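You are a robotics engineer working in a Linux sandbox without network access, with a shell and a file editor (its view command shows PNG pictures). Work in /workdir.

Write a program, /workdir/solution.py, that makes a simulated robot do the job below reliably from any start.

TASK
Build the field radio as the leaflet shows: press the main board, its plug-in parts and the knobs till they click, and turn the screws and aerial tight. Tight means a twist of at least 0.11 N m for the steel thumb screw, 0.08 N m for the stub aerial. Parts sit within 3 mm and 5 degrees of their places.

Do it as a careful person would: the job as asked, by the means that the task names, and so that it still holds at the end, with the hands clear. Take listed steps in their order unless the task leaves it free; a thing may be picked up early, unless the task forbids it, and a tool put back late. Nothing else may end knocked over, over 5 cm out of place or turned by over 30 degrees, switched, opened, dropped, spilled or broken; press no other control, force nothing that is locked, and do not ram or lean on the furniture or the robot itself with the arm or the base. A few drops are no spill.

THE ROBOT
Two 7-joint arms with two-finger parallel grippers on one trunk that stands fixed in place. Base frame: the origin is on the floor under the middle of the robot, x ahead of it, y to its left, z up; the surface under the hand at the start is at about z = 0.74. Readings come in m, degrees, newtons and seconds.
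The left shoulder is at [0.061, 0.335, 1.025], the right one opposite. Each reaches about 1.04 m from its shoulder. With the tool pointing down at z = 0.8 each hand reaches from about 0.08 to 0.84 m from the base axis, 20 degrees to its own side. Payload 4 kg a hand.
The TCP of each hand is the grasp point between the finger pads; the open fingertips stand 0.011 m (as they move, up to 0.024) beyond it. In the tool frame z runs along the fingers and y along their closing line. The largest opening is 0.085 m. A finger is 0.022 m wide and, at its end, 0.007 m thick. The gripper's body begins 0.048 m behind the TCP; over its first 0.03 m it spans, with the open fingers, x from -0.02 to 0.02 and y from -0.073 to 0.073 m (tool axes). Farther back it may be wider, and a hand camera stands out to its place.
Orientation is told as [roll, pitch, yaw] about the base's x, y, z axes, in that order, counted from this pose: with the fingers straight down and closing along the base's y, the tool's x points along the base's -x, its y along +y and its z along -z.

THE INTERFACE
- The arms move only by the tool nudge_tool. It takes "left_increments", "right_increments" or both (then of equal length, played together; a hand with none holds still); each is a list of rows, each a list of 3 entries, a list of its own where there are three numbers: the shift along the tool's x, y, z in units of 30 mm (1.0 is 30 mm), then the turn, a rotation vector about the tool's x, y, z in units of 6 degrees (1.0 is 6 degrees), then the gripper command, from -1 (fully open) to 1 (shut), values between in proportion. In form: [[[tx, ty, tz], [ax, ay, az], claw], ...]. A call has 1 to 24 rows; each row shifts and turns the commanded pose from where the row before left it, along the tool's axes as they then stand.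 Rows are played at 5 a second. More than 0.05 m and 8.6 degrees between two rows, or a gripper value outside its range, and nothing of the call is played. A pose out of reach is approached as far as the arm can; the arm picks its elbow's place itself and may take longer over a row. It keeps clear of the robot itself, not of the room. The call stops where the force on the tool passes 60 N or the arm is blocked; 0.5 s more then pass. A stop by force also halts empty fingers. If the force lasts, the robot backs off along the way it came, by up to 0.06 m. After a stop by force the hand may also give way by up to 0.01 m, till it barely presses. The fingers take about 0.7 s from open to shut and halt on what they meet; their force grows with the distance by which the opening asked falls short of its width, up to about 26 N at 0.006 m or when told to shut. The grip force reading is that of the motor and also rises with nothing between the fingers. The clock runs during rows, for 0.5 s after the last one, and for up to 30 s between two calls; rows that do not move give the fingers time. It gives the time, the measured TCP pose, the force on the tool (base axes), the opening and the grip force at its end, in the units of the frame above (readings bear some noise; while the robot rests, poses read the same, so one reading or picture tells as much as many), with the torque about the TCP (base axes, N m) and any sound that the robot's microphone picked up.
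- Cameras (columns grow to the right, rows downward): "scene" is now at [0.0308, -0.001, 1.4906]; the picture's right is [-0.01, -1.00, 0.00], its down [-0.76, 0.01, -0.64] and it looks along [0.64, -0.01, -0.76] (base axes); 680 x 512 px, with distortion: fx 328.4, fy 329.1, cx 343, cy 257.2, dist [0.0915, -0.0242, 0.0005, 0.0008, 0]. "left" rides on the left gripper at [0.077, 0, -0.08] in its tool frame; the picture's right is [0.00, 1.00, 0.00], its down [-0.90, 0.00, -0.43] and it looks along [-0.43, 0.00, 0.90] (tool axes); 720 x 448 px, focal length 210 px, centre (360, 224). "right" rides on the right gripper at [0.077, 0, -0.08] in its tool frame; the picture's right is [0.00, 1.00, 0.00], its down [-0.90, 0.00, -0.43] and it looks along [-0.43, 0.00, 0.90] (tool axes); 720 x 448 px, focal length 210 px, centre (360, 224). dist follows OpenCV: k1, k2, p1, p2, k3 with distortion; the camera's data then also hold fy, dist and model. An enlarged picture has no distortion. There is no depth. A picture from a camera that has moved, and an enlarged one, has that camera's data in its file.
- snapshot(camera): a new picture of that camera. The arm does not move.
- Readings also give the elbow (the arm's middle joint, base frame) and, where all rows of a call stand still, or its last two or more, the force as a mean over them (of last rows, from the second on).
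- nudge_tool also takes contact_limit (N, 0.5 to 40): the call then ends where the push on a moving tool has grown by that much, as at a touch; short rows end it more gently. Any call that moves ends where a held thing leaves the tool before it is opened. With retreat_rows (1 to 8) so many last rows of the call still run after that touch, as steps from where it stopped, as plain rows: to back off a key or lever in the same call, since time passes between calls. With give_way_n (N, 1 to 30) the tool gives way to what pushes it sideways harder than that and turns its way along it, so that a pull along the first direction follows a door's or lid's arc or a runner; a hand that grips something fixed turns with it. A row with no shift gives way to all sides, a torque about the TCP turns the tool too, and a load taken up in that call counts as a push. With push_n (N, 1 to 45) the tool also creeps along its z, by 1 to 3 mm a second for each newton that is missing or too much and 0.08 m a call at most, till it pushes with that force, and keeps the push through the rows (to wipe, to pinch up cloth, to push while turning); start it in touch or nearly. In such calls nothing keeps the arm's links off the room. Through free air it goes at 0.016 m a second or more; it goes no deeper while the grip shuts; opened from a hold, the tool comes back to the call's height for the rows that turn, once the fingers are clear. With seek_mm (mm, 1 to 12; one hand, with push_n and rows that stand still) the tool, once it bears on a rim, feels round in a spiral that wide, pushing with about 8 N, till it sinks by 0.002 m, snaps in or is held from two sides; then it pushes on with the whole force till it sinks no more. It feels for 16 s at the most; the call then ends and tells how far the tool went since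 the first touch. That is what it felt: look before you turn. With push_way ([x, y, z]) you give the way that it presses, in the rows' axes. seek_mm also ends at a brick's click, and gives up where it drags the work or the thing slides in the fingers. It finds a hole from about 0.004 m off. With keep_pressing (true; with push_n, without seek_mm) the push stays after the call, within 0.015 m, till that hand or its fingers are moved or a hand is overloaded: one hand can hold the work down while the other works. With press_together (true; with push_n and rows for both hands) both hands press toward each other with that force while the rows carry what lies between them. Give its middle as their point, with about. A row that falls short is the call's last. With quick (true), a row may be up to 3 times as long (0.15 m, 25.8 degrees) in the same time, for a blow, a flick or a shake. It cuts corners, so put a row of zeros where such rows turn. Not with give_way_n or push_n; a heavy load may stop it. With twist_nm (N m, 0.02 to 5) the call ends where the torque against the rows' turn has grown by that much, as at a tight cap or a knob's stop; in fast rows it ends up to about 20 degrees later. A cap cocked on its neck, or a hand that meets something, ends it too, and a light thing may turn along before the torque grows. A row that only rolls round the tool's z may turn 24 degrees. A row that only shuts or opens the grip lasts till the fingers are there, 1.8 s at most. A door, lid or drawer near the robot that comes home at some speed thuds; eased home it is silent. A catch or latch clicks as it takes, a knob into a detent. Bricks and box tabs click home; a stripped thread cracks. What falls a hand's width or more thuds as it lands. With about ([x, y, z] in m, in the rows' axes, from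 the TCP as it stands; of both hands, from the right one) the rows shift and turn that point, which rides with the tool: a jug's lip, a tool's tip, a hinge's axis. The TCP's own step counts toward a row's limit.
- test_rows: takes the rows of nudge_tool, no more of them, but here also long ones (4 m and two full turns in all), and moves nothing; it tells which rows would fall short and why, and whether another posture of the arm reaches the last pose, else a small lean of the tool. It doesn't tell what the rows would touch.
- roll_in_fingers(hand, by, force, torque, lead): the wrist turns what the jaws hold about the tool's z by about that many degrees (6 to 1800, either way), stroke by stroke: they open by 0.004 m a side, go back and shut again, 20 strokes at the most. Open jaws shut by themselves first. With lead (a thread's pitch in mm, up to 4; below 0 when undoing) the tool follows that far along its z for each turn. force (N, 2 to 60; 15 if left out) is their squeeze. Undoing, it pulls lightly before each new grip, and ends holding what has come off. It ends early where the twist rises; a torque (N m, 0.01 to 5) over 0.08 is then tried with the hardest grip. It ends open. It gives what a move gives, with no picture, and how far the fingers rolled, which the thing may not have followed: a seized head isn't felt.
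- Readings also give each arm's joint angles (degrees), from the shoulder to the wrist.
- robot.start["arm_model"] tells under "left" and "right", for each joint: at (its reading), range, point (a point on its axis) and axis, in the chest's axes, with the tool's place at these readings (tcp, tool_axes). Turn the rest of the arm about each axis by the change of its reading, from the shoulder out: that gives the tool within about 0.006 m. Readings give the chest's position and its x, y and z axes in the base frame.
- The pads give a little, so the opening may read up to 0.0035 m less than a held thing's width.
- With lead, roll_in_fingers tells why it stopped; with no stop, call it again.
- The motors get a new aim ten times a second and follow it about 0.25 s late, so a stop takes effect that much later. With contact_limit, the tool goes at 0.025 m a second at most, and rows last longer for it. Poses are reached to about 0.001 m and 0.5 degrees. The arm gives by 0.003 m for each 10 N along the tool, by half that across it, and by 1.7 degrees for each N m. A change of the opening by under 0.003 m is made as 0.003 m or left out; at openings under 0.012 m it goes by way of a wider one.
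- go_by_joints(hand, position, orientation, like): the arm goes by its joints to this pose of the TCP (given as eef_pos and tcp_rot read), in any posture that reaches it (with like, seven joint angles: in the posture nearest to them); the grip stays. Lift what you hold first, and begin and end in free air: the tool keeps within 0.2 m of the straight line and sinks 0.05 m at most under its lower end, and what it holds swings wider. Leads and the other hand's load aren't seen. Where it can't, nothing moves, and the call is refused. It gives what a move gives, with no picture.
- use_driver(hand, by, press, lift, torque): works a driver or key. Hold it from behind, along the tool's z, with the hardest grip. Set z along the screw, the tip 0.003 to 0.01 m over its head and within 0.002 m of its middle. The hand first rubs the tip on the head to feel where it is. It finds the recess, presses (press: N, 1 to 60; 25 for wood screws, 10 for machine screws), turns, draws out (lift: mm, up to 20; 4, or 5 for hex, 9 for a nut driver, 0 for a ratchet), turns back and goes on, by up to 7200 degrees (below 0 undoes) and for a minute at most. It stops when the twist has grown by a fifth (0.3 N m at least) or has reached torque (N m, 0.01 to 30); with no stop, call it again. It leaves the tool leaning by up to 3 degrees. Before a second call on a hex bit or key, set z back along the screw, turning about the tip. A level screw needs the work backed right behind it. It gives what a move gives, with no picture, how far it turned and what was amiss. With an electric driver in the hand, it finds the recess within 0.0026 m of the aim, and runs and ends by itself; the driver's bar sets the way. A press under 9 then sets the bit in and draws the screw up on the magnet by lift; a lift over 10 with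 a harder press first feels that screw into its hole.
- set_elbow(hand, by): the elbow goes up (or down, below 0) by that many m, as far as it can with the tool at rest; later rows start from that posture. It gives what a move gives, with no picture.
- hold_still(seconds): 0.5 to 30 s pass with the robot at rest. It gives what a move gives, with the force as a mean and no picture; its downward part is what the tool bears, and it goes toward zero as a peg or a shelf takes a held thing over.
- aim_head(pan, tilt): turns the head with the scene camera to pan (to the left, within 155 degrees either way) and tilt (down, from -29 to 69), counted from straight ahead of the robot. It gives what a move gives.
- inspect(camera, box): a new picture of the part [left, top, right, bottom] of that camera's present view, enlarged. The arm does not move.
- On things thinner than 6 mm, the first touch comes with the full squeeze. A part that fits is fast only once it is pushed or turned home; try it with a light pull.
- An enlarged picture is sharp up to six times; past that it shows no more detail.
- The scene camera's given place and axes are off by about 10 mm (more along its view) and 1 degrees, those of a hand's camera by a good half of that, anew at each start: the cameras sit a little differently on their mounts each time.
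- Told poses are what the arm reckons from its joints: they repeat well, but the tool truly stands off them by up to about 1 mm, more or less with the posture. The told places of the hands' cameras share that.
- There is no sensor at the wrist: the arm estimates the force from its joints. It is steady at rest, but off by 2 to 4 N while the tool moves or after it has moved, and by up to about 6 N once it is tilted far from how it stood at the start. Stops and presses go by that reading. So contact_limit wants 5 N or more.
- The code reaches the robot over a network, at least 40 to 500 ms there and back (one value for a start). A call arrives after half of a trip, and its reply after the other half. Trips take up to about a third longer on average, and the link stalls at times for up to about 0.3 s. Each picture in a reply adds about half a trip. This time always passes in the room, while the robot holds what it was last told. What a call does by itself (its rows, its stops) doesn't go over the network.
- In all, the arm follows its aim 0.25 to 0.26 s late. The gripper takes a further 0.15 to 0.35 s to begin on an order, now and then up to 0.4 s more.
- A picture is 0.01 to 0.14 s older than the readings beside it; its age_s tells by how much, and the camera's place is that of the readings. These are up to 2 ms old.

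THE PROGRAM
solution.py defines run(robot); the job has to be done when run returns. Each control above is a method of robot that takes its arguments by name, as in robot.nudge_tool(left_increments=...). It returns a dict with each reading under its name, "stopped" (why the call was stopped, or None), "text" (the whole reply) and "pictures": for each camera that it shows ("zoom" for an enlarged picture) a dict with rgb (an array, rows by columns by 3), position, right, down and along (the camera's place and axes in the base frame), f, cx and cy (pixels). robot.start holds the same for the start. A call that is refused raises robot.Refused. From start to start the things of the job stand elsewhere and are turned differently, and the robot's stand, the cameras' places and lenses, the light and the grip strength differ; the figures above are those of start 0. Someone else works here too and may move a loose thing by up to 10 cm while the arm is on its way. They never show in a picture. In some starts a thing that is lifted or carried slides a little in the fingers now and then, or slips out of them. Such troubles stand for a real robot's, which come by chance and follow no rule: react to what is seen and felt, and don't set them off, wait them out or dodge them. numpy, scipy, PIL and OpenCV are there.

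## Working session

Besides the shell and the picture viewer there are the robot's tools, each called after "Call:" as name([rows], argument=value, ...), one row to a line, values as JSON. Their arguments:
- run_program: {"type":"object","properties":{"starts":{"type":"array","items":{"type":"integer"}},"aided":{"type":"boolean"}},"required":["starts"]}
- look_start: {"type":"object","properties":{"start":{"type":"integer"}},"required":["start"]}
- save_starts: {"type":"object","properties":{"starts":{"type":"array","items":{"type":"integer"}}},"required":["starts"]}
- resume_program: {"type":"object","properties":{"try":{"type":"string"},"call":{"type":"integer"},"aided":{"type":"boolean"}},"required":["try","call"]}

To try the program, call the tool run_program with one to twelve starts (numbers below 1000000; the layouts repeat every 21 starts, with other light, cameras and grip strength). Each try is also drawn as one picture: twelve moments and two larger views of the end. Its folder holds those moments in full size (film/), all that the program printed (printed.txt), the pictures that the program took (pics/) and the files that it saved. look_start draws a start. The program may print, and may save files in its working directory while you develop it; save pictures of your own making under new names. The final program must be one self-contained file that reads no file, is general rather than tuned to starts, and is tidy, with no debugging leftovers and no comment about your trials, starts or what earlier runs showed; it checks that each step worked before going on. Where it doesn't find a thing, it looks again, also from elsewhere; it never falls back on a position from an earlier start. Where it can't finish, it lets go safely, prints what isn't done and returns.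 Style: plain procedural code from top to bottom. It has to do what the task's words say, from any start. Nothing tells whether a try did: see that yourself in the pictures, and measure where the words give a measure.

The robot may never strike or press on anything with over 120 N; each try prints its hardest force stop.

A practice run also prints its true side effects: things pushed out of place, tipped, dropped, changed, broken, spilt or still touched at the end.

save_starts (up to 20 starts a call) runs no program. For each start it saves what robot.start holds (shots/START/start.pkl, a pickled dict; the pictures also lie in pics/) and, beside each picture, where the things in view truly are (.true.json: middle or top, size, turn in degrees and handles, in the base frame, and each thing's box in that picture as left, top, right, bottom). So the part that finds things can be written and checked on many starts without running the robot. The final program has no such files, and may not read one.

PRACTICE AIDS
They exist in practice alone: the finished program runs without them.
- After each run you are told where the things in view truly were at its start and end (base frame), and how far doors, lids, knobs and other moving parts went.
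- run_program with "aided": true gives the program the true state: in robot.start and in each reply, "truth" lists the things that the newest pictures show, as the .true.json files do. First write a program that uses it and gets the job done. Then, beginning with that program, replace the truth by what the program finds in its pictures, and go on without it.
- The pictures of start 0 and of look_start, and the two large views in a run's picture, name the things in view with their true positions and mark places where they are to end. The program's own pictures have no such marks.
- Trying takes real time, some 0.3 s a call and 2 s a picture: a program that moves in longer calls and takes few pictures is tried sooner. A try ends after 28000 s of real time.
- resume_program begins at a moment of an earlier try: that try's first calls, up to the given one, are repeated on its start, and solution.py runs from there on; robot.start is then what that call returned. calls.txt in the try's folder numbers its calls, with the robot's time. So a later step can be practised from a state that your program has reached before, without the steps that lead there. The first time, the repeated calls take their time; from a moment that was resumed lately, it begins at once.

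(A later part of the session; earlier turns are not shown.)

```bash
cd /workdir && cat src/d_world.py src/e_*.py
```

```text
# ---------------------------------------------------------------- the relief: how high things stand, per square mm

TABLE = 740
PLAN_CORNER = np.array([250, -800])
PLAN_SIZE = (850, 1750)


def cells_of(points):
    cell = (np.asarray(points)[..., :2] - PLAN_CORNER + 0.5).astype(int)
    return cell[..., 0].clip(0, PLAN_SIZE[0] - 1), cell[..., 1].clip(0, PLAN_SIZE[1] - 1)


def clearance(relief, points):
    """How far the lowest of the points stays above the relief."""
    return (points[..., 2] - relief[cells_of(points)]).min(-1)


def upright_crossing(planes, xy):
    """The heights between which plumb lines run inside a convex shape."""
    slope = np.where(np.abs(planes[:, 2]) < 1e-6, 1e-6, planes[:, 2])
    z = -(xy @ planes[:, :2].T + planes[:, 3]) / slope
    return np.where(slope < 0, z, -np.inf).max(1), np.where(slope > 0, z, np.inf).min(1)


def imprint(m, T):
    """The cells under a model, with the height of its top over each."""
    parts = []
    for s, (outer, inner, _, _) in zip(m['solids'], m['shapes']):
        corners = apply(T, s['hull'].points)[:, :2]
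        xy = grid(*(np.arange(np.floor(low), high + 1) for low, high in zip(corners.min(0), corners.max(0))))
        bottom, top = upright_crossing(outer @ inverse(T) - (0, 0, 0, 0.3), xy)
        if inner is not None:
            floor, rim = upright_crossing(inner @ inverse(T) + (0, 0, 0, 0.2), xy)
            top = np.where((floor < rim) & (rim > top - 0.7), floor - 0.6, top)
        parts.append(np.c_[xy, top][top > bottom])
    points = np.vstack(parts)
    return cells_of(points), points[:, 2].astype(np.float32) - 0.3


def new_thing(kind, T):
    thing = {'kind': kind, 'model': MODELS[kind], 'seat': None, 'clicked': False, 'fast': False, 'last seen': None,
             'plug seen': False, 'reversed': False, 'rolled': 0, 'misses': 0, 'misfits': 0, 'troubles': 0}
    put(thing, T)
    return thing


def put(thing, T):
    """Notes where a thing is; None while it is in a hand or lost."""
    thing['pose'] = T
    thing['imprint'] = None if T is None else imprint(BULK[thing['kind']], T)


def lose(thing, point):
    """Notes that a thing is no longer where it was, but may be near a point."""
    put(thing, None)
    thing.update({'last seen': point, 'seat': None, 'fast': False, 'plug seen': False})


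def middle_of(thing):
    return apply(thing['pose'], thing['model']['middle'])


def standing(job, *but):
    return [thing for thing in job['things'] if thing['pose'] is not None and not any(thing is other for other in but)]


def named(job, kind):
    return [thing for thing in job['things'] if thing['kind'] == kind]


def fitted(job):
    return [thing for thing in job['things'] if thing['seat'] is not None]


def bases(job):
    """The things on which a small part might come to lie."""
    return [thing for thing in standing(job) if thing['seat'] is not None or thing['model']['size'][0] > 100]


def relief_with(job, things):
    relief = job['ground'].copy()
    for thing in things:
        np.maximum.at(relief, *thing['imprint'])
    return relief


def relief_of(job, *but):
    return relief_with(job, standing(job, *but))


def padded(relief, by):
    return cv2.dilate(relief, cv2.getStructuringElement(cv2.MORPH_ELLIPSE, (2 * by + 1,) * 2))


def update_relief(job):
    job['padded relief'] = padded(np.maximum(relief_of(job), job['ground'] + 12), 12)


# ---------------------------------------------------------------- the arms

HANDS = ('left', 'right')
DOWN = turn((0, 180, 0))
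SIDE = {'left': 1, 'right': -1}
SHOULDER = {'left': np.array([60, 330, 1025]), 'right': np.array([60, -330, 1025])}
UPPER_ARM, FOREARM, WRIST = 420.8, 314.3, 309.5
REACH = 730
PARKED = {'left': np.array([400, 520, 1020]), 'right': np.array([400, -520, 1020])}
MOUNT = shift(77, 0, -80) @ turn((0, -25.48, 0)) @ spin(90)


class Trouble(Exception):
    """A step did not work out; it may be tried again."""


def call(job, name, **arguments):
    try:
        reply = getattr(job['robot'], name)(**arguments)
    except job['robot'].Refused as refusal:
        raise Trouble(f'{name} was refused: {refusal}') from None
    trace(job, name, arguments, reply) #dev
    job['click'] |= bool(re.search('heard:.*(snap|click)', reply['text']))
    if 'left_eef_pos' in reply:
        take_readings(job, reply)
    return reply


def take_readings(job, reply):
    job['now'] = reply
    for hand in HANDS:
        axes = Rotation.from_euler('xyz', reply[f'{hand}_tcp_rot'], degrees=True).as_matrix()
        job['tool'][hand] = pose(1000 * np.array(reply[f'{hand}_eef_pos']), axes) @ DOWN


def tool_of(job, hand):
    return job['tool'][hand]


def joints_of(job, hand):
    return job['now'][f'{hand}_joint angles']


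def opening_of(job, hand):
    return 1000 * job['now'][f'{hand}_gripper_width']


def lean_of(T):
    """How far the tool is tilted from pointing down."""
    return angle_between(T[..., :3, 2], -Z)


def arm_of(hand, T):
    """From the shoulder to the middle of the wrist."""
    return T[..., :3, 3] - WRIST * T[..., :3, 2] - SHOULDER[hand]


def forearm_of(hand, T):
    """With the elbow up: the way the forearm points, and the way its underside faces."""
    arm = arm_of(hand, T)
    length = np.linalg.norm(arm, axis=-1, keepdims=True)
    slope = np.arccos(np.clip((length ** 2 + FOREARM ** 2 - UPPER_ARM ** 2) / (2 * length * FOREARM), -1, 1))
    ahead = unit(arm)
    up = unit(Z - ahead * ahead[..., 2:])
    return np.cos(slope) * ahead - np.sin(slope) * up, -np.sin(slope) * ahead - np.cos(slope) * up


def roll_of(hand, T):
    """About what the last joint reads at a tool pose."""
    forearm = forearm_of(hand, T)[0]
    across, along = np.sum(forearm * T[..., :3, 1], -1), np.sum(forearm * T[..., :3, 0], -1)
    return -SIDE[hand] * np.degrees(np.arctan2(across, along))


def in_reach(hand, T, spare=0.0):
    """Whether the arm gets to a pose without overstretching and without its wrist flipping over."""
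    arm, (forearm, underside), pointing = arm_of(hand, T), forearm_of(hand, T), T[..., :3, 2]
    return ((np.linalg.norm(arm, axis=-1) < REACH - spare) & (arm[..., 0] > 150) & (np.abs(roll_of(hand, T)) < 152)
            & (angle_between(forearm, pointing) < 108) & (angle_between(underside, pointing) < 76))


def drawn_in(hand, T):
    """Poses moved toward the shoulder where they are out of reach."""
    arm = arm_of(hand, T)
    excess = np.linalg.norm(arm[..., :2], axis=-1) - np.sqrt(REACH ** 2 - arm[..., 2] ** 2)
    return pose(-unit(arm * (1, 1, 0)) * excess.clip(0)[..., None]) @ T


def straight(A, B, step=48.0, angle=8.4):
    """Evenly spaced poses from A (left out) to B."""
    distance, turned = gap(A, B)
    count = max(1, int(np.ceil(max(distance / step, turned / angle))))
    s = np.arange(1, count + 1)[:, None] / count
    return pose(A[:3, 3] + s * (B[:3, 3] - A[:3, 3]), (A @ turn(s * rotvec_of(inverse(A) @ B)))[:, :3, :3])


def rows_of(job, hand, path):
    poses = np.concatenate([[tool_of(job, hand)], path])
    steps = inverse(poses[:-1]) @ poses[1:]
    return [[(move / 30).tolist(), (rotvec / 6).tolist(), job['claw'][hand]]
            for move, rotvec in zip(steps[:, :3, 3], rotvec_of(steps))]


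def check_hold(job, hand):
    if job['held'][hand] and ('left the tool' in str(job['now']['stopped']) or opening_of(job, hand) < 3):
        (thing, held), job['held'][hand] = job['held'][hand], None
        lose(thing, apply(tool_of(job, hand) @ held, thing['model']['middle']))
        raise Trouble(f"the {thing['kind']} slipped out of the fingers")


def play(job, hand, path, **options):
    rows = rows_of(job, hand, path)
    for i in range(0, len(rows), 24):
        reply = call(job, 'nudge_tool', **{f'{hand}_increments': rows[i:i + 24]}, **options)
        check_hold(job, hand)
        if reply['stopped']:
            break
    return reply


def move(job, hand, B, step=48.0, **options):
    return play(job, hand, straight(tool_of(job, hand), B, step), **options)


def stay(job, hand, rows=1, **options):
    return play(job, hand, [tool_of(job, hand)] * rows, **options)


def set_claw(job, hand, opening):
    job['claw'][hand] = float(np.clip(1 - opening / 42.5, -1, 1))


def grip(job, hand, opening):
    set_claw(job, hand, opening)
    return stay(job, hand)


def feasible(job, hand, path):
    picks = np.unique(np.linspace(0, len(path) - 1, 24).round().astype(int))
    return 'every row' in call(job, 'test_rows', **{f'{hand}_increments': rows_of(job, hand, path[picks])})['text']


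def crossings(job, hand, A, B):
    """Ways from A to B that move the wrist in a line, one for each sense of turning; the likelier comes first."""
    tilts = [rotvec_of(swing(-Z, T[:3, 2])) for T in (A, B)]
    yaws = [rotvec_of(turn(-tilt) @ T @ DOWN)[2] for tilt, T in zip(tilts, (A, B))]
    short = wrapped(yaws[1] - yaws[0])
    ways = []
    for sweep in (short, short - np.copysign(360, short)):
        s = np.linspace(0, 1, 61)[:, None]
        axes = (turn(tilts[0] + s * (tilts[1] - tilts[0])) @ spin(yaws[0] + s[:, 0] * sweep) @ DOWN)[:, :3, :3]
        wrists = [apply(T, -WRIST * Z) for T in (A, B)]
        position = wrists[0] + s * (wrists[1] - wrists[0]) + WRIST * axes[:, :, 2]
        position[:, 2] = A[2, 3] + s[:, 0] * (B[2, 3] - A[2, 3])
        way = pose(position, axes)
        rolls = np.unwrap(roll_of(hand, way), period=360)
        ways.append((abs(rolls[-1] - rolls[0] + joints_of(job, hand)[6]), way))
    return [way for _, way in sorted(ways, key=lambda item: item[0])]


def headroom(job, hand, tools):
    """How far the hand and its load stay above everything at these poses."""
    points = np.vstack([p[::3] for p in gripper_points(round(max(opening_of(job, hand), 42.5 * (1 - job['claw'][hand]))))])
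    if job['held'][hand]:
        thing, held = job['held'][hand]
        points = np.vstack([points, apply(held, thing['model']['edges'][::5, 0])])
    return clearance(job['padded relief'], apply(tools, points))


def lifted_clear(job, hand, way):
    """A way raised so that the hand and its load pass over everything."""
    heights = way[:, 2, 3] + np.maximum(0, 15 - headroom(job, hand, way))
    heights = np.minimum(np.maximum.accumulate(heights), np.maximum.accumulate(heights[::-1])[::-1])
    raised = way.copy()
    raised[:, 2, 3] = heights
    return np.concatenate([straight(way[0], raised[0], 4), raised[1:], straight(raised[-1], way[-1], 4)])


def paced(A, path):
    """As few poses of a path as the limits of a row allow."""
    poses = np.concatenate([[A], path])
    distance, angle = gap(poses[:-1], poses[1:])
    bends = angle_between(*(np.diff(poses[i:len(poses) - 1 + i, :3, 3], axis=0) + 1e-6 for i in (0, 1)))
    corners = np.r_[(bends > 35) & (np.minimum(distance[:-1], distance[1:]) > 1), True]
    kept, last = [], A
    for i, T in enumerate(path):
        if corners[i] or np.any(np.greater(gap(last, path[i + 1]), (48, 8.4))):
            kept.extend(straight(last, T))
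            last = T
    return np.array(kept)


def travel(job, hand, B):
    """Takes the tool to a pose, over whatever lies between."""
    B = drawn_in(hand, B)
    for _ in range(3):
        A = tool_of(job, hand)
        for way in crossings(job, hand, A, B) * (joints_of(job, hand)[5] > 0):
            path = paced(A, drawn_in(hand, lifted_clear(job, hand, way)))
            if len(path) < 4 or feasible(job, hand, path):
                play(job, hand, path)
                break
        else:
            change_posture(job, hand, B)
        if np.all(np.less(gap(tool_of(job, hand), B), (15, 3))):
            return raise_elbow(job, hand)
    job['beyond'][hand].append(B)
    raise Trouble(f'the {hand} arm did not get where it should')


def raise_elbow(job, hand):
    T = tool_of(job, hand)
    sag = (apply(T, -WRIST * Z) - FOREARM * forearm_of(hand, T)[0])[2] - 1000 * job['now'][f'{hand}_elbow'][2]
    if sag > 30:
        call(job, 'set_elbow', hand=hand, by=float(sag - 10) / 1000)
        check_hold(job, hand)


def change_posture(job, hand, B):
    """Goes by the joints, well above the bench, where rows alone cannot."""
    A, above = drawn_in(hand, np.array([shift(z=max(0, 960 - T[2, 3])) @ T for T in (tool_of(job, hand), B)]))
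    move(job, hand, A)
    call(job, 'go_by_joints', hand=hand, position=(above[:3, 3] / 1000).tolist(),
         orientation=Rotation.from_matrix((above @ DOWN)[:3, :3]).as_euler('xyz', degrees=True).tolist(),
         like=[*job['robot'].start[f'{hand}_joint angles'][:6], float(roll_of(hand, above))])
    check_hold(job, hand)


def park(job, hand):
    if np.linalg.norm(tool_of(job, hand)[:3, 3] - PARKED[hand]) > 30:
        poses = pose(PARKED[hand]) @ spin(np.arange(0, 360, 10)) @ DOWN
        travel(job, hand, poses[np.abs(roll_of(hand, poses) - np.clip(joints_of(job, hand)[6], -90, 90)).argmin()])


def take_turn(job, hand):
    """Gets the other arm out of the way."""
    park(job, HANDS[1 - HANDS.index(hand)])


# ---------------------------------------------------------------- the hand cameras

def camera_pose(picture):
    u, _, vt = np.linalg.svd(np.stack([picture['right'], picture['down'], picture['along']], 1))
    return pose(1000 * np.array(picture['position']), u @ vt)


def wide_view(job, hand, T):
    """The geometry of the hand camera's whole picture with the tool at T."""
    lens = job['lens'][hand]
    return {'pose': T @ MOUNT @ lens['error'], 'f': lens['f'], 'centre': lens['centre']}


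def view_of(job, hand, shot, point):
    """A picture of what lies round a point, made ready for searching and fitting.

    The camera's told place gives the tool's pose more steadily than a move's reply does, but for a constant offset.
    """
    lens, tool = job['lens'][hand], camera_pose(shot) @ inverse(MOUNT)
    lens['offsets'].append(tool[:3, 3] - tool_of(job, hand)[:3, 3])
    job['tool'][hand] = tool = pose(-np.median(lens['offsets'], axis=0)) @ tool
    view = {'hand': hand, 'tool': tool, 'pose': tool @ MOUNT @ lens['error'], 'f': shot['f'], 'cast': lens['cast'],
            'centre': np.array([shot['cx'], shot['cy']]) - 0.5, 'rgb': shot['rgb'], 'opening': opening_of(job, hand),
            'image': cv2.GaussianBlur(shot['rgb'].astype(np.float32), (0, 0), 0.8), 'load': job['held'][hand]}
    view['scale'] = scale_at(view, point)
    view['around'] = surroundings(view['rgb'], view['scale'])
    mask_fingers(view)
    return view


def mask_fingers(view):
    view['mask'] = np.zeros(view['rgb'].shape[:2], np.uint8)
    blank(view, pad_solids(view['opening']) + finger_solids(view['opening']), view['tool'], view['f'] / 120)


def picture(job, hand, points):
    """A view enlarged as far as it can be with all these points in it."""
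    size = job['lens'][hand]['size']
    uv = project(wide_view(job, hand, tool_of(job, hand)), points)
    half = size / 2 * np.clip((np.ptp(uv, axis=0) / size).max(), 1 / 6, 1)
    middle = np.clip((uv.min(0) + uv.max(0)) / 2, half, size - half)
    corners = [int(c) for c in np.r_[middle - half, middle + half].round()]
    return view_of(job, hand, call(job, 'inspect', camera=hand, box=corners)['pictures']['zoom'], points.mean(0))


TILTS = [np.zeros(3)] + [tilt * apply(spin(way), X) for tilt in (15, 30, 45, 60) for way in range(0, 360, 45)]
ATTITUDES = np.array([turn(tilt) @ spin(yaw) @ DOWN for tilt in TILTS for yaw in range(0, 360, 30)])


def look_pose(job, hand, eye, points, roll):
    """The handiest tool pose that puts the camera at the eye and shows the points ahead of the fingers, and its cost."""
    T = pose(eye - apply(ATTITUDES, MOUNT[:3, 3])) @ ATTITUDES
    seen = apply(inverse(T @ MOUNT), points)
    across, down = np.moveaxis(seen[..., :2] / np.maximum(seen[..., 2:], 1), -1, 0)
    shown = (np.abs(across).max(1) < 1.3) & (down.min(1) > -1.0) & (down.max(1) < 0.45)
    cost = np.abs(roll_of(hand, T) - roll) / 60 + lean_of(T) / 40 + 2 * np.hypot(across.mean(1), down.mean(1))
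    hand_points = np.vstack([p[::3] for p in gripper_points(85)])
    for i in sorted(np.flatnonzero(shown & in_reach(hand, T, 3)), key=cost.__getitem__):
        if clearance(job['padded relief'], apply(T[i], hand_points)) > 15:
            return T[i], cost[i]
    return None, np.inf


def look(job, hand, eyes, points, roll=None):
    """A view of the points from the best of the (eye, cost) pairs, or None where the hand gets to none."""
    roll = joints_of(job, hand)[6] if roll is None else roll
    options = [(*look_pose(job, hand, eye, points, roll), extra) for eye, extra in eyes]
    T = min(options, key=lambda option: option[1] + option[2])[0]
    if T is None:
        return None
    take_turn(job, hand)
    set_claw(job, hand, 85)
    travel(job, hand, T)
    return picture(job, hand, points)


def forget_setbacks(job):
    """Empties the lists of poses that a hand should avoid and of places where nothing could be put down."""
    job['beyond'], job['spoilt'] = {hand: [] for hand in HANDS}, []


def new_job(robot):
    job = {'robot': robot, 'tool': {}, 'claw': dict.fromkeys(HANDS, -1.0), 'held': dict.fromkeys(HANDS), 'lens': {},
           'things': [], 'at work': None, 'click': False, 'reviewed': [], 'searches': 0, 'vain searches': 0, 'mistaken': [],
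           'ground': np.full(PLAN_SIZE, TABLE + 140, np.float32)}
    forget_setbacks(job)
    take_readings(job, robot.start)
    update_relief(job)
    for hand in HANDS:
        first = robot.start['pictures'][hand]
        job['lens'][hand] = {'error': pose(), 'offsets': [], 'f': first['f'], 'centre': np.array([first['cx'], first['cy']]),
                             'size': np.array(first['rgb'].shape[1::-1])}
        job['lens'][hand]['cast'] = mat_tint(first['rgb'], wide_view(job, hand, tool_of(job, hand)))
    return job
```

```bash
cd /workdir && cat src/f_*.py
```

```text
# ---------------------------------------------------------------- finding the things

HOLDERS = [f'{kind} holder' for kind in ('tuner', 'processor', 'display', 'crystal', 'buzzer')]
COUNTS = {'screw': 4, 'knob': 3}
UPRIGHT = ['case', 'lid', 'board', 'bar'] + HOLDERS

# Things are sought group by group, the most striking first; each shows itself by these materials, over this width.
GROUPS = [{'lid': (['olive'], 150)}, {'board': (['green'], 90)}, {'bar': (['black'], 120)},
          {'battery': (['orange', 'corners'], 45), 'display': (['screen', 'purple'], 35), 'processor': (['blue'], 35), 'tuner': (['red'], 30)},
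          dict.fromkeys(HOLDERS, (['black', 'corners'], 22)), dict.fromkeys(['knob', 'buzzer', 'aerial'], (['black', 'corners'], 22)),
          {'shield': (['metal', 'corners'], 40), 'screw': (['metal', 'corners'], 22), 'crystal': (['metal', 'corners'], 22)}]
SIGNS = {'case': (['olive'], 150), **{kind: signs for group in GROUPS for kind, signs in group.items()}}

# What each thing scores in clear view.
CLEAR = {'case': 700, 'lid': 600, 'board': 330, 'bar': 350, 'battery': 200, 'display': 190, 'processor': 190, 'tuner': 130, 'knob': 130,
         'buzzer': 95, 'aerial': 150, 'shield': 180, 'screw': 125, 'crystal': 75, **dict.fromkeys(HOLDERS, 180)}


def halved(plan):
    return plan[::2, ::2]


def doubled(plan):
    return cv2.resize(plan, PLAN_SIZE[::-1], interpolation=cv2.INTER_NEAREST)


def find_mat(views):
    """Roughly where the mat lies, or None."""
    blue = np.uint8(plan_view(views, 'mat', TABLE + 12) > 0.3)
    blue = cv2.morphologyEx(cv2.morphologyEx(blue, cv2.MORPH_OPEN, np.ones((3, 3))), cv2.MORPH_CLOSE, np.ones((25, 25)))
    outlines = cv2.findContours(blue, cv2.RETR_EXTERNAL, cv2.CHAIN_APPROX_SIMPLE)[0]
    if not outlines:
        return None
    corners = PLAN_CORNER + 2 * cv2.boxPoints(cv2.minAreaRect(max(outlines, key=cv2.contourArea)))[:, ::-1]
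    short, long = sorted(np.diff(corners[:3], axis=0), key=np.linalg.norm)
    if np.abs(np.linalg.norm([long, short], axis=1) - MODELS['mat']['size'][:2]).max() > 50:
        return None
    return shift(*corners.mean(0), TABLE + 12) @ spin(np.degrees(np.arctan2(long[1], long[0])) % 180 - 180)


def lay_ground(job, views, mat):
    """The table with the mat on it; wherever else the table isn't seen behind the mat's front edge, something tall is assumed."""
    ground = np.full(PLAN_SIZE, mat[2, 3] - 12, np.float32)
    cells, heights = imprint(MODELS['mat'], mat)
    ground[cells] = heights
    wood = cv2.morphologyEx(np.uint8(cv2.blur(plan_view(views, 'wood', TABLE), (3, 3)) > 0.02), cv2.MORPH_OPEN, np.ones((4, 4)))
    table = cv2.morphologyEx(wood | halved(padded(ground, 12) > mat[2, 3] - 6), cv2.MORPH_CLOSE, np.ones((3, 31)))
    table |= cv2.erode(cv2.dilate(table, np.ones((33, 33))), np.ones((65, 65)))
    job['bench'] = doubled(table) > 0
    job['bare mat'] = doubled(cv2.medianBlur(np.uint8(plan_view(views, 'mat', mat[2, 3]) > 0.2), 5)) > 0
    ground[~job['bench'] & (np.arange(PLAN_SIZE[0])[:, None] > cells[0].min() + 50)] += 300
    job['ground'], job['mat'] = ground, mat
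    update_relief(job)


def spots_for(job, views, kind, count, on_top=False):
    """Places on the bench, or on top of the large things, that look as if this kind of thing might lie there."""
    materials, width = SIGNS[kind]
    level = job['mat'][2, 3] + (20 if kind in ('case', 'lid', 'board') else 8)
    area = job['bench'] & (padded(relief_of(job) - job['ground'], 1) < 1)
    if on_top:
        tops = relief_with(job, bases(job))
        area = padded(tops - job['ground'], 15) > 1
        level = np.median(tops[area]) + 8
    plan = np.mean([plan_view(views, name, level, 0) for name in materials], 0) * halved(area)
    return [np.r_[PLAN_CORNER + 2 * cell, level] for cell in peaks(plan, width / 2, count, 0.08)]


def fit_at(job, views, kind, spot):
    """The way a thing of this kind would best lie near a spot, with its score."""
    m, seen = MODELS[kind], views_of(views, spot, 4 if kind in ('lid', 'board', 'bar') else 2)
    if len(seen) < min(2, len(views)):
        return None, -np.inf
    poses = attitudes(m, kind in UPRIGHT)
    floors = relief_with(job, bases(job))[cells_of(spot + grid(span(20, 5), span(20, 5), [0]))]
    floors = np.r_[floors[floors < TABLE + 100], [TABLE] * bool(floors.max() >= TABLE + 100)]
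    if m['size'][0] > 100:
        poses = shift(*spot[:2], min(floors.max(), job['mat'][2, 3]) + 10 * (kind in ('lid', 'board'))) @ poses
        return home_in(seen, m, best_of(seen, m, poses, grid(span(40, 5), span(40, 5), [0]), 4, 1, 0)[0], 14)
    around = span(max(9, 0.36 * m['size'].max()), 3)
    levels = 6 * np.unique(np.round(np.r_[floors - floors.min(), 6] / 6))
    if kind in UPRIGHT:
        rough = best_of(seen, m, shift(*spot[:2], job['mat'][2, 3]) @ poses, grid(around, around, [0]), 1.5, 8, 2.5)
        return polish(seen, m, rough, (3, 3, 1, 1, 1, 8))
    rough = best_of(seen, m, shift(*spot[:2], floors.min()) @ poses, grid(around, around, levels), 1.5, 8, 2.5)
    poses = (rough[:, None] @ about(turn(grid(*[span(9, 9)] * 3)), m['middle'])).reshape(-1, 4, 4)
    return polish(seen, m, best_of(seen, m, poses, grid(*[span(3, 1.5)] * 3), 0.8, 5, 1.5), (3, 3, 3, 10, 10, 10))


def perches(job, kind):
    """The poses in which screws stand in the bar."""
    bars = [thing for thing in standing(job) if thing['kind'] == 'bar' and kind == 'screw']
    return [bar['pose'] @ shift(x, 0, 3) for bar in bars for x in BAR_HOLES]


def unlikely(job, kind, T):
    """Whether a thing at this pose would share its room with another one, or was looked for there in vain."""
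    m = MODELS[kind]
    points, middle = apply(T, m['faces'][:, 0]), apply(T, m['middle'])
    for thing in standing(job):
        other, local = thing['model'], apply(inverse(thing['pose']), points)
        if np.linalg.norm(middle_of(thing) - middle) < np.linalg.norm(other['size'] + m['size']) / 2:
            large = other['size'].max() > 100
            if np.mean(inside(other, local, 0.3) if large else depth_in(planes_of(ConvexHull(other['corners'])), local) > -0.5) > 0.2:
                return True
    return any(kind == other and np.linalg.norm(middle - place) < 10 for other, place in job['mistaken'])


def lost(job, kind):
    held = [load[0] for load in job['held'].values() if load]
    return [thing for thing in named(job, kind) if thing['pose'] is None and not any(thing is other for other in held)]


def strayed(job, kind):
    """The lost things that haven't been looked for where they were last seen."""
    return [thing for thing in lost(job, kind) if thing['last seen'] is not None]


def missing(job, kind):
    return COUNTS.get(kind, 1) - len(named(job, kind)) + len(lost(job, kind))


def note(job, kind, T):
    if not lost(job, kind):
        job['things'].append(new_thing(kind, None))
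    thing = lost(job, kind)[0]
    put(thing, T)
    return thing


def without(views, things):
    """Copies of the views in which these things and the fingers tell nothing."""
    views = [dict(view) for view in views]
    for view in views:
        mask_fingers(view)
        for thing in things:
            blank(view, thing['model']['solids'], thing['pose'])
    return views


def locate(job, views, passes):
    """Finds in the views those things whose places aren't known.

    Each pass has the least share of a clear score that it accepts, how many spots more it tries, and whether it looks on top of things.
    """
    fits, plain = {}, without(views, [])
    for least, spare, on_top in passes:
        views = without(views, standing(job, *bases(job) * on_top))
        for group in GROUPS:
            kinds = [kind for kind in group if missing(job, kind) and not (on_top and kind in UPRIGHT)]
            found = []
            for kind in kinds:
                alike = sum(missing(job, other) for other in kinds if SIGNS[other] == SIGNS[kind])
                for spot in spots_for(job, views, kind, alike + alike // 2 + spare, on_top):
                    if (kind, *spot) not in fits:
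                        fits[kind, *spot] = fit_at(job, views, kind, spot)
                    found.append((*fits[kind, *spot], kind))
                found += [(*polish(seen, MODELS[kind], [T], (1, 1, 1, 1, 1, 1)), kind)
                          for T in perches(job, kind) if (seen := views_of(plain, T[:3, 3]))]
            for T, score, kind in sorted(found, key=lambda item: -item[1] / CLEAR[item[2]]):
                if score > least * CLEAR[kind] and missing(job, kind) and not unlikely(job, kind, T):
                    note(job, kind, T)
                    log('located', kind, round(score), apply(T, MODELS[kind]['middle']).round(), round(float(angle_between(T[:3, 2], Z))), on_top) #dev
                    for view in views:
                        blank(view, MODELS[kind]['solids'], T)
            job['dbg'] = job.get('dbg', []) + found #dev
    update_relief(job)


# ---------------------------------------------------------------- calibrating the hand cameras on the case

MOUNT_SPREAD = np.array([4, 4, 7, 0.5, 0.5, 0.5])
ARM_SPREAD = np.array([0.3, 0.3, 0.3, 0.05, 0.05, 0.05])
CASE_POINTS = box(200, 100, 3, 36)
PAD_POINTS = box(22, 85, -20, 8)


def remounted(view, error):
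    return {**view, 'pose': view['tool'] @ MOUNT @ error}


def sighting(view, T, points):
    """Where a view shows these points of a fitted model, and how finely."""
    return project(view, apply(T, points)), scale_at(view, T[:3, 3])


def mount_from(views, sightings, case, fingers=None):
    """The camera's mounting error and the case's pose that agree best with the sightings of the case and the pads."""
    def misfit(x):
        error, T, slips = step_of(x[:6]), case @ step_of(x[6:12]), x[12:].reshape(-1, 6)
        parts = [x[:6] / MOUNT_SPREAD, [(T[2, 3] - TABLE - 12) / 3], T[:2, 2] / 0.002, np.ravel(slips / ARM_SPREAD)]
        for view, slip, (uv, scale) in zip(views, slips, sightings):
            truly = remounted({**view, 'tool': view['tool'] @ step_of(slip)}, error)
            parts.append(np.ravel(project(truly, apply(T, CASE_POINTS)) - uv) / scale / 0.25)
        if fingers:
            view, (uv, scale) = fingers
            parts.append(np.ravel(project(remounted(view, error), apply(view['tool'], PAD_POINTS)) - uv) / scale / 0.2)
        return np.concatenate(parts)

    x = least_squares(misfit, np.zeros(12 + 6 * len(views)), loss='soft_l1').x
    return step_of(x[:6]), case @ step_of(x[6:12])


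def fit_pads(view):
    view = {**view, 'mask': np.zeros_like(view['mask'])}
    pads, tool = model(pad_solids(view['opening'])), view['tool']
    ray = unit(tool[:3, 3] - view['pose'][:3, 3])
    poses = (pose(np.outer(span(4.5, 0.75), ray))[:, None] @ tool @ spin(span(1.5, 0.5))).reshape(-1, 4, 4)
    rough = best_of([view], pads, poses, grid(span(4, 0.5), span(4, 0.5), [0]) @ view['pose'][:3, :3].T, 0.4, 5, 0.8)
    return view, sighting(view, best_fit([view], pads, [tool, *rough], (1, 1, 1, 0.5, 0.5, 0.5), (0.6, 0.4, 0.4)), PAD_POINTS)


def calibrate(views, fingers, case):
    """The mounting error of a hand's camera and the pose of the case, from views of the case and one of the open pads."""
    m, spread = MODELS['case'], (2, 2, 3, 1, 1, 1)
    fits = [settle([view], m, home_in([view], m, case, 28)[0], spread) for view in views]
    sightings = [sighting(view, T, CASE_POINTS) for view, T in zip(views, fits)]
    error, case = mount_from(views, sightings, case)
    for _ in range(2):
        pads = fit_pads(remounted(fingers, error))
        moved = [remounted(view, error) for view in views]
        fits = [best_fit([new], m, [case, new['pose'] @ inverse(old['pose']) @ T], spread) for old, new, T in zip(views, moved, fits)]
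        views = moved
        error, case = mount_from(views, [sighting(view, T, CASE_POINTS) for view, T in zip(views, fits)], case, pads)
    log('calibrated', [round(support([remounted(view, error)], m, case, 0.4), 2) for view in views], [round(support([view], m, T, 0.4), 2) for view, T in zip(views, fits)]) #dev
    return error, case


# ---------------------------------------------------------------- the survey

def wide_picture(job, hand, shot=None):
    shot = shot or call(job, 'snapshot', camera=hand)['pictures'][hand]
    return view_of(job, hand, shot, np.r_[camera_pose(shot)[:2, 3], TABLE])


def aim(job, hand, eye, tilt, yaw=180):
    """Puts the camera at the eye, with the fingers turned by a yaw and pointing ahead by some tilt."""
    axes = turn((0, -tilt, 0)) @ spin(yaw) @ DOWN
    take_turn(job, hand)
    set_claw(job, hand, 85)
    travel(job, hand, pose(eye - apply(axes, MOUNT[:3, 3])) @ axes)


def find_case(job):
    """Maps the bench and finds the case on it, roughly."""
    views = [wide_picture(job, hand, job['now'].get('pictures', {}).get(hand)) for hand in HANDS]
    for side in (100, 300, 0, None):
        mat = find_mat(views)
        if mat is not None:
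            lay_ground(job, views, mat)
            fits = [fit_at(job, [view], 'case', spot) for view in views for spot in spots_for(job, [view], 'case', 3)]
            T, score = max(fits, key=lambda fit: fit[1], default=(None, 0))
            keep('find_case', views, fits=fits) #dev
            if score > 0.55 * CLEAR['case']:
                return views, T
        if side is None:
            raise Trouble('the case is not to be seen')
        views = []
        for hand in HANDS:
            aim(job, hand, (520, SIDE[hand] * side, 1150), 35)
            views.append(wide_picture(job, hand))


def calibrate_on(job, hand, case):
    """Learns how a hand's camera is mounted by viewing the case from three sides; gives the case's pose."""
    middle, points = case[:3, 3], apply(case, box(230, 130, 0, 40))
    eyes = [(middle + apply(spin(way), (away, 0, 215)), away / 100) for way in range(0, 360, 45) for away in (90, 160, 240)]
    before = look(job, hand, eyes, points, 100)
    aim(job, hand, middle + (-90, 50 * SIDE[hand], 260), 20)
    front, fingers = picture(job, hand, points), picture(job, hand, apply(tool_of(job, hand), box(30, 110, -35, 20)))
    views = [view for view in (front, before, look(job, hand, eyes, points, -100)) if view]
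    case = max((home_in([front], MODELS['case'], case @ spin(way), 28) for way in (0, 180)), key=lambda fit: fit[1])[0]
    job['lens'][hand]['error'], case = calibrate(views, fingers, case)
    keep('calibrate', views + [fingers], case=case, error=job['lens'][hand]['error']) #dev
    return case


def strips(job, hand, middle=0.0, width=1000.0):
    """Close views, from two sides, of that part of a band across the bench which lies on the hand's side."""
    x, y, z = job['mat'][:3, 3]
    views = []
    for ahead, tilt, stagger, order in ((-150, 0, 0.5, 1), (65, 15, 0, -1)):
        lanes = y + 185 * (np.arange(-3, 4) + (stagger + 0.3 * job['searches']) % 1)
        lanes = lanes[(np.abs(lanes - y - middle) < width / 2) & ((lanes > 0) == (hand == 'left'))]
        for lane in sorted(lanes, key=lambda lane: order * abs(lane)):
            aim(job, hand, (x + ahead, lane + 40 * SIDE[hand], z + 285), tilt, -90 * SIDE[hand])
            views += [picture(job, hand, (x, lane, z) + box(250, 205, 0, 0, half)) for half in (-105, 115)]
    return views


def survey(job):
    job['things'].clear()
    wide, rough = find_case(job)
    case = note(job, 'case', rough)
    job['ground'] = np.maximum(job['ground'], TABLE + 90)
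    update_relief(job)
    views = []
    for hand in HANDS:
        put(case, calibrate_on(job, hand, case['pose']))
        wide = [remounted(view, job['lens'][view['hand']]['error']) for view in wide] + [wide_picture(job, hand)]
        views += strips(job, hand)
    level = case['pose'][2, 3]
    mat = home_in(wide[-2:], MODELS['mat'], pose((*job['mat'][:2, 3], level), job['mat'][:3, :3]), 14)[0]
    lay_ground(job, wide + views, shift(*mat[:2, 3], level) @ spin(rotvec_of(mat)[2]))
    case['seat'], job['radio'] = pose(), case['model']
    locate(job, views, [(0.6, 4, False), (0.3, 8, False)])
    keep('survey', wide + views, mat=job['mat'], case=case['pose']) #dev


def search(job, kind):
    """Looks for a missing thing round where it was last seen, or else all over the bench."""
    count, band = missing(job, kind), (0, 1150)
    passes = [(0.6, 4, False), (0.45, 8, False), (0.55, 10, True), (0.3, 8, False), (0.35, 16, True)]
    for thing in strayed(job, kind)[:1]:
        band, passes, thing['last seen'] = (thing['last seen'][1] - job['mat'][1, 3], 400), passes[:3], None
    job['searches'] += 1
    views = [view for hand in HANDS for view in strips(job, hand, *band)]
    keep('search', views, kind=kind, state=state_of(job)) #dev
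    locate(job, views, passes)
    job['vain searches'] = (job['vain searches'] + 1) * (missing(job, kind) == count)
    if job['vain searches'] > 1:
        job['mistaken'].clear()
    if job['vain searches']:
        raise Trouble(f'the {kind} is not to be seen')
```

```bash
cd /workdir && cat src/g_*.py
```

```text
# ---------------------------------------------------------------- planning how to take a thing to its place

# Where each thing may be pinched: the middle, the closing line, the width, and how poor a hold that is.
PINCHES = {
    'board': [((5, 0, 6), Y, 17.7, 0)],
    'lid': [((-5, 10, 30), Y, 12.2, 0)],
    'display': [((0, 0, 13), Y, 22, 0), ((0, 0, 13), X, 34, 0), ((0, 0, 7.8), Y, 28, 1.5), ((0, 0, 7.8), X, 38, 1.5)],
    'processor': [((0, -12, 13), X, 18, 0.3), ((0, 0, 7.8), Y, 40, 1), ((0, 0, 7.8), X, 24, 1)],
    'tuner': [((0, 0, 12.5), Y, 18, 0), ((0, 0, 12.5), X, 14.7, 0), ((0, 0, 7.8), Y, 30, 1.5), ((0, 0, 7.8), X, 21, 1.5)],
    'crystal': [((0, 0, 11.5), Y, 21, 0), ((0, 0, 11.5), X, 13, 0), ((0, 0, 8), Z, 16, 2)],
    'buzzer': [((0, 0, 12.3), apply(spin(way), Y), 15, 0) for way in (0, 30, 60)] + [((0, 0, 9), Y, 15, 0.7)],
    'battery': [((0, 0, 12), Y, 48, 0), ((0, 0, 12), X, 26, 0), ((0, 0, 9), Z, 18, 0.5)],
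    'shield': [((0, 0, 13), Y, 40, 0), ((0, 0, 13), X, 30, 0)],
    'screw': [((0, 0, 20), Y, 20, 0)],
    'knob': [((0, 0, 8), Y, 22.3, 0)],
    'aerial': [((0, 0, 37), Y, 14, 0)]}
STEEPEST = {'screw': 12, 'aerial': 12, 'lid': 12, 'board': 22, 'buzzer': 25}
TORQUES = {'screw': 0.16, 'aerial': 0.12}
TIGHT, ROOMY = 7, 14
REGRIP = 5.0


def grips_by(m, pinches):
    """Tool poses in a thing's frame that pinch it cleanly, with their widths and costs."""
    points = np.vstack([m['edges'][:, 0], m['corners']])
    pitches = np.r_[np.arange(0, 360, 10), 175, 185]
    across, depth = grid((-5, -2.5, 0, 2.5, 5), (2, 3.5, 5, 8)).T
    grips, widths, costs = [], [], []
    for middle, line, width, cost in pinches:
        tip = fingertip(width)
        frames = (pose(middle) @ swing(Y, line) @ turn(np.outer(pitches, Y)))[:, None] @ spin([0, 180])
        for frame in frames.reshape(-1, 4, 4):
            tools = frame @ pose(np.c_[across, 0 * depth, depth - tip])
            x, y, z = np.moveaxis(apply(inverse(tools), points), -1, 0)
            clean = ~np.any((np.abs(x) < 12) & (z < tip + 0.8) & (np.abs(y) > width / 2 + 0.4) | (z < -45), 1)
            grips.extend(tools[clean])
            widths.extend([width] * clean.sum())
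            costs.extend((cost + 0.4 * (across / 5) ** 2 + 9 / depth ** 2)[clean])
    return np.array(grips), np.array(widths), np.array(costs)


@functools.cache
def grips_of(kind):
    return grips_by(MODELS[kind], PINCHES[kind])


def twins_of(m, T):
    return T @ spin(np.arange(m['fold']) * 360 / m['fold'])


def ways_to_rest(kind):
    """The directions of a thing's frame that point up when it lies at rest."""
    if kind in UPRIGHT:
        return Z[None]
    if kind in ('screw', 'aerial', 'knob', 'buzzer'):
        return np.array([X, -X, Z, -Z][:{'screw': 2, 'aerial': 3}.get(kind, 4)])
    m = MODELS[kind]
    planes = planes_of(ConvexHull(m['corners']))
    steady = np.ones(len(planes), bool)
    for weight in m['faces'][:, 0].mean(0) + np.r_[np.eye(3), -np.eye(3)] * 1.5:
        feet = weight - (planes @ np.r_[weight, 1])[:, None] * planes[:, :3]
        steady &= depth_in(planes, feet) > -0.01
    return -planes[steady | (kind == 'crystal') & (np.abs(planes[:, :2]).max(1) > 0.999), :3]


def free_spots(job, thing):
    """Places along the mat with room for a thing and the fingers round it."""
    level, relief = job['mat'][2, 3], relief_of(job, thing)
    radius = np.linalg.norm(thing['model']['size'][:2]) / 2
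    room = cv2.distanceTransform(np.uint8(relief < level + 1), cv2.DIST_L2, 5)
    bare = cv2.distanceTransform(np.uint8((relief > level - 1) & job['bare mat']), cv2.DIST_L2, 5) > radius + 10
    merit = np.where(bare, room.clip(max=radius + 60), 0) - 0.1 * np.abs(np.arange(PLAN_SIZE[0]) + PLAN_CORNER[0] - 600)[:, None]
    spots = []
    for first in range(0, PLAN_SIZE[1], 125):
        band = merit[:, first:first + 125]
        cell = np.add(np.unravel_index(band.argmax(), band.shape), (0, first))
        if bare[tuple(cell)] and room[tuple(cell)] > radius + 12:
            spots.append(np.r_[PLAN_CORNER + cell, level])
    return np.reshape(spots, (-1, 3))


def laid_out(job, thing, ups):
    """The poses of a thing on the free spots, with one of these directions of its frame pointing up."""
    return (pose(free_spots(job, thing))[:, None] @ laid_down(thing['model'], ups, 30)).reshape(-1, 4, 4)


def resting_places(job, thing):
    """Poses on the mat, or for screws in the bar, where a thing can be put down for a new grip."""
    kind, relief = thing['kind'], relief_of(job, thing)
    holes = [T for T in perches(job, kind) if relief[cells_of(apply(T, rod(22, 0, 0)))].max() < T[2, 3] + 10]
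    places = np.concatenate([laid_out(job, thing, ways_to_rest(kind)), *(twins_of(thing['model'], T) for T in holes)])
    for point in job['spoilt']:
        places = places[np.linalg.norm(places[:, :3, 3] - point, axis=1) > 40]
    return places


def leaned(hand, tools):
    """Tool poses tipped about their fingertips toward the shoulder, as far as the arm's length demands."""
    for _ in range(3):
        arm = arm_of(hand, shift(z=25) @ tools)
        angle = np.degrees((np.linalg.norm(arm, axis=-1) - REACH + 2).clip(0) / WRIST)
        tools = about(turn(unit(np.cross(tools[..., :3, 2], arm)) * angle[..., None]), apply(tools, 20 * Z)) @ tools
    return tools


def askew(kind, grips, leeway):
    """How ill these grips serve to press or turn a thing home."""
    tilt = angle_between(grips[:, :3, 2], -Z)
    cost = np.where(tilt < STEEPEST.get(kind, 60) + leeway, (tilt / 32) ** 2, np.inf)
    if kind in TORQUES:
        x, _, z = apply(inverse(grips), PINCHES[kind][0][0]).T
        cost += 0.4 * tilt + 0.5 * x ** 2 + 0.2 * np.abs(z - 19)
    return cost


def strain(job, hand, tools):
    """How awkward these tool poses are for an arm; infinite where it can't take them."""
    lean = lean_of(tools)
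    cost = (lean / 32) ** 2 + (roll_of(hand, tools) / 150) ** 4 + 0.3 * ~in_reach(hand, tools, 15)
    cost[(lean > 61) | ~in_reach(hand, tools) | ~in_reach(hand, shift(z=25) @ tools)] = np.inf
    for T in job['beyond'][hand]:
        alike = np.sum(tools[:, :3, :3] * T[:3, :3], (1, 2)) > 2.85
        cost[alike & (np.linalg.norm(tools[:, :3, 3] - T[:3, 3], axis=1) < 120)] = np.inf
    return cost


def picking(job, hand, tools):
    """Tool poses for a pick, leaned at need, and their costs."""
    tipped = leaned(hand, tools)
    angle = angle_between(tipped[:, :3, 2], tools[:, :3, 2])
    return tipped, strain(job, hand, tipped) + np.where(angle < 20, 0.4 * angle, np.inf)


def room_round(job, thing):
    """The relief without a thing, padded by several margins, and the thing's own."""
    relief = relief_of(job, thing)
    room = {by: padded(relief, by) for by in range(4)}
    room['own'] = np.zeros_like(relief)
    if thing['pose'] is not None:
        np.maximum.at(room['own'], *imprint(thing['model'], thing['pose']))
    return room


def crowding(room, tools, widths, descending):
    """0 where the fingers have room to spare at these poses, more the less they have, infinite where they don't fit."""
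    def clear(i, *checks):
        for relief, part, spare, margin in checks:
            i = i.copy()
            for width in np.unique(widths[i]):
                j = i & (widths == width)
                i[j] = clearance(room[relief], apply(tools[j], gripper_points(width + spare)[part])) > margin
        return i

    fits = clear(np.ones(len(tools), bool), (0, 0, 0, 0.3), (0, 0, TIGHT, 0.3), (1, 1, TIGHT, 0))
    safe = clear(fits, (1, 0, 0, 0.8), (1, 0, TIGHT, 0.8), (3, 1, TIGHT, 1.5))
    roomy = clear(safe, (2, 0, ROOMY, 1.3), (3, 1, ROOMY, 3), *[('own', 0, ROOMY, 0.5)] * int(descending))
    fits = roomy | clear(fits & ~roomy, *[('own', 0, TIGHT, 0.5)] * int(descending))
    return np.select([roomy, safe & fits, fits], [0, 1, 5], np.inf)


def cheapest_route(table, costs, starts, seats):
    """The (station, hand, grip) entries along the cheapest way from a start to a seat, and its cost."""
    onward = np.where(seats, 0, np.inf).astype(np.float32)
    rests = ~(starts | seats)
    for _ in range(4 if rests.any() else 1):
        finish = (table[~starts] + onward[~starts, None, None]).min(0) + costs
        onward[rests] = REGRIP + (table[rests] + finish).min((1, 2), initial=np.inf)
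    total = table[starts] + finish
    station, hand, grip = np.unravel_index(total.argmin(), total.shape)
    route = [(station, hand, grip)]
    while np.isfinite(total.min()) and len(route) < 10:
        station = (table[:, hand, grip] + onward).argmin()
        route.append((station, hand, grip))
        if seats[station]:
            break
        hand, grip = np.unravel_index((table[station] + finish).argmin(), finish.shape)
        route.append((station, hand, grip))
    return route, total.min()


def plan_by(job, thing, room, rests, seats, hand):
    """The best first move of a way from where a thing is to one of the seats, resting on the way at need."""
    kind = thing['kind']
    grips, widths, costs = grips_of(kind)
    holding = thing['pose'] is None
    if holding:
        count = len(grips) * (len(rests) > 0)
        grips = np.concatenate([inverse(job['held'][hand][1])[None], grips[:count]])
        widths, costs = np.r_[round(opening_of(job, hand)), widths[:count]], np.r_[0, costs[:count]]
    first = pose()[None] if holding else twins_of(thing['model'], thing['pose'])
    stations = np.concatenate([first, rests, seats])
    order = np.arange(len(stations))
    is_start, is_seat = order < len(first), order >= len(first) + len(rests)
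    seating = askew(kind, grips, 8 * (holding & (np.arange(len(grips)) == 0)))
    table = np.full((len(stations), 2, len(grips)), np.inf, np.float32)
    s, g = np.nonzero((stations[:, 2, :3] @ grips[:, :3, 2].T < -0.48) & (~is_seat[:, None] | np.isfinite(seating)))
    picks = is_start[s]
    detour = gap(stations, tool_of(job, hand) if holding else first[0])[0] + gap(stations, seats[0])[0]
    for h, name in enumerate(HANDS):
        tools = stations[s] @ grips[g]
        cost = strain(job, name, tools) + np.where(is_seat[s], seating[g], detour[s] / 1500)
        tipped, cost[picks] = picking(job, name, tools[picks])
        if hand:
            cost[picks] += gap(tipped, tool_of(job, name))[1].clip(max=90) / 90 if name == hand else 2
        table[s, h, g] = cost
    checked = np.zeros(table.shape, bool)
    if holding:
        table[is_seat, :, 0] *= 0.5
        table[:, :, 0][:, 1 - HANDS.index(hand)] = table[0] = np.inf
        table[0, HANDS.index(hand), 0] = 0
        checked[0] = True
    while True:
        route, cost = cheapest_route(table, costs, is_start, is_seat)
        if not np.isfinite(cost):
            return {'cost': np.inf}
        if all(checked[entry] for entry in route):
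            break
        for s, h, g in route:
            if not checked[s, h, g]:
                alike = np.sum(grips[:, :3, :3] * grips[g, :3, :3], (1, 2)) > 2.85
                g = np.flatnonzero(alike & ~checked[s, h] & np.isfinite(table[s, h]))
                tools = leaned(HANDS[h], stations[s] @ grips[g]) if is_start[s] else stations[s] @ grips[g]
                table[s, h, g] += crowding(room, tools, widths[g], is_start[s])
                checked[s, h, g] = True
    (start, h, g), (end, _, _) = route[:2]
    tool = leaned(HANDS[h], stations[start] @ grips[g])
    log('route', kind, round(float(cost), 1), [(HANDS[h], stations[s, :3, 3].round().tolist(), round(float(lean_of(stations[s] @ grips[g])))) for s, h, g in route]) #dev
    return {'cost': cost, 'hand': HANDS[h], 'tool': tool, 'grip': grips[g], 'width': widths[g],
            'start': stations[start], 'goal': stations[end], 'seated': is_seat[end], 'rough': False}


def plan_roughly(job, thing, room, hand):
    """A level pinch across the whole of a hemmed-in thing, which serves only to move it to a free spot."""
    corners, T, pinches = thing['model']['corners'], thing['pose'], []
    for line in apply(inverse(pose(axes=T[:3, :3])) @ spin(np.arange(0, 180, 12)), Y):
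        along = corners @ line
        near, far = corners[along < along.min() + 1].mean(0), corners[along > along.max() - 1].mean(0)
        pinches.append(((near + far) / 2, line, round(np.ptp(along)), (angle_between(far - near, line) / 10) ** 2))
    grips, widths, costs = grips_by(thing['model'], [pinch for pinch in pinches if pinch[2] < 70])
    places, plans = laid_out(job, thing, T[2:3, :3]), [{'cost': np.inf}]
    for name in HANDS * (len(places) > 0):
        tools, cost = picking(job, name, T @ grips)
        cost += costs + 2 * (name != hand)
        i = np.argsort(cost)[:min(3000, np.isfinite(cost).sum())]
        cost[i] += crowding(room, tools[i], widths[i], True)
        for g in i[np.argsort(cost[i])[:1]]:
            onward = strain(job, name, places @ grips[g]) + crowding(room, places @ grips[g], np.full(len(places), widths[g]), False)
            plans.append({'cost': cost[g] + onward.min(), 'hand': name, 'tool': tools[g], 'grip': grips[g], 'width': widths[g],
                          'start': T, 'goal': places[onward.argmin()], 'seated': False, 'rough': True})
    log('route', thing['kind'], 'ROUGH', [(round(p['cost'], 1), p.get('width')) for p in plans], [(plan['hand'], plan['goal'][:3, 3].round().tolist(), round(float(lean_of(plan['tool'])))) for plan in plans[1:]]) #dev
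    return min(plans, key=lambda plan: plan['cost'])


def plan_for(job, thing, seats, hand=None):
    """How to go on with a thing that lies loose or is held by the hand."""
    room = room_round(job, thing)
    plan = plan_by(job, thing, room, np.zeros((0, 4, 4)), seats, hand)
    if plan['cost'] > REGRIP + 4:
        plan = plan_by(job, thing, room, resting_places(job, thing), seats, hand)
    if not np.isfinite(plan['cost']) and thing['pose'] is not None:
        plan = plan_roughly(job, thing, room, hand)
    if not np.isfinite(plan['cost']):
        forget_setbacks(job)
        raise Trouble(f"there is no way to bring the {thing['kind']} to its place")
    plan['spare'] = TIGHT if crowding(room, plan['tool'][None], plan['width'][None], True)[0] else ROOMY
    return plan
```

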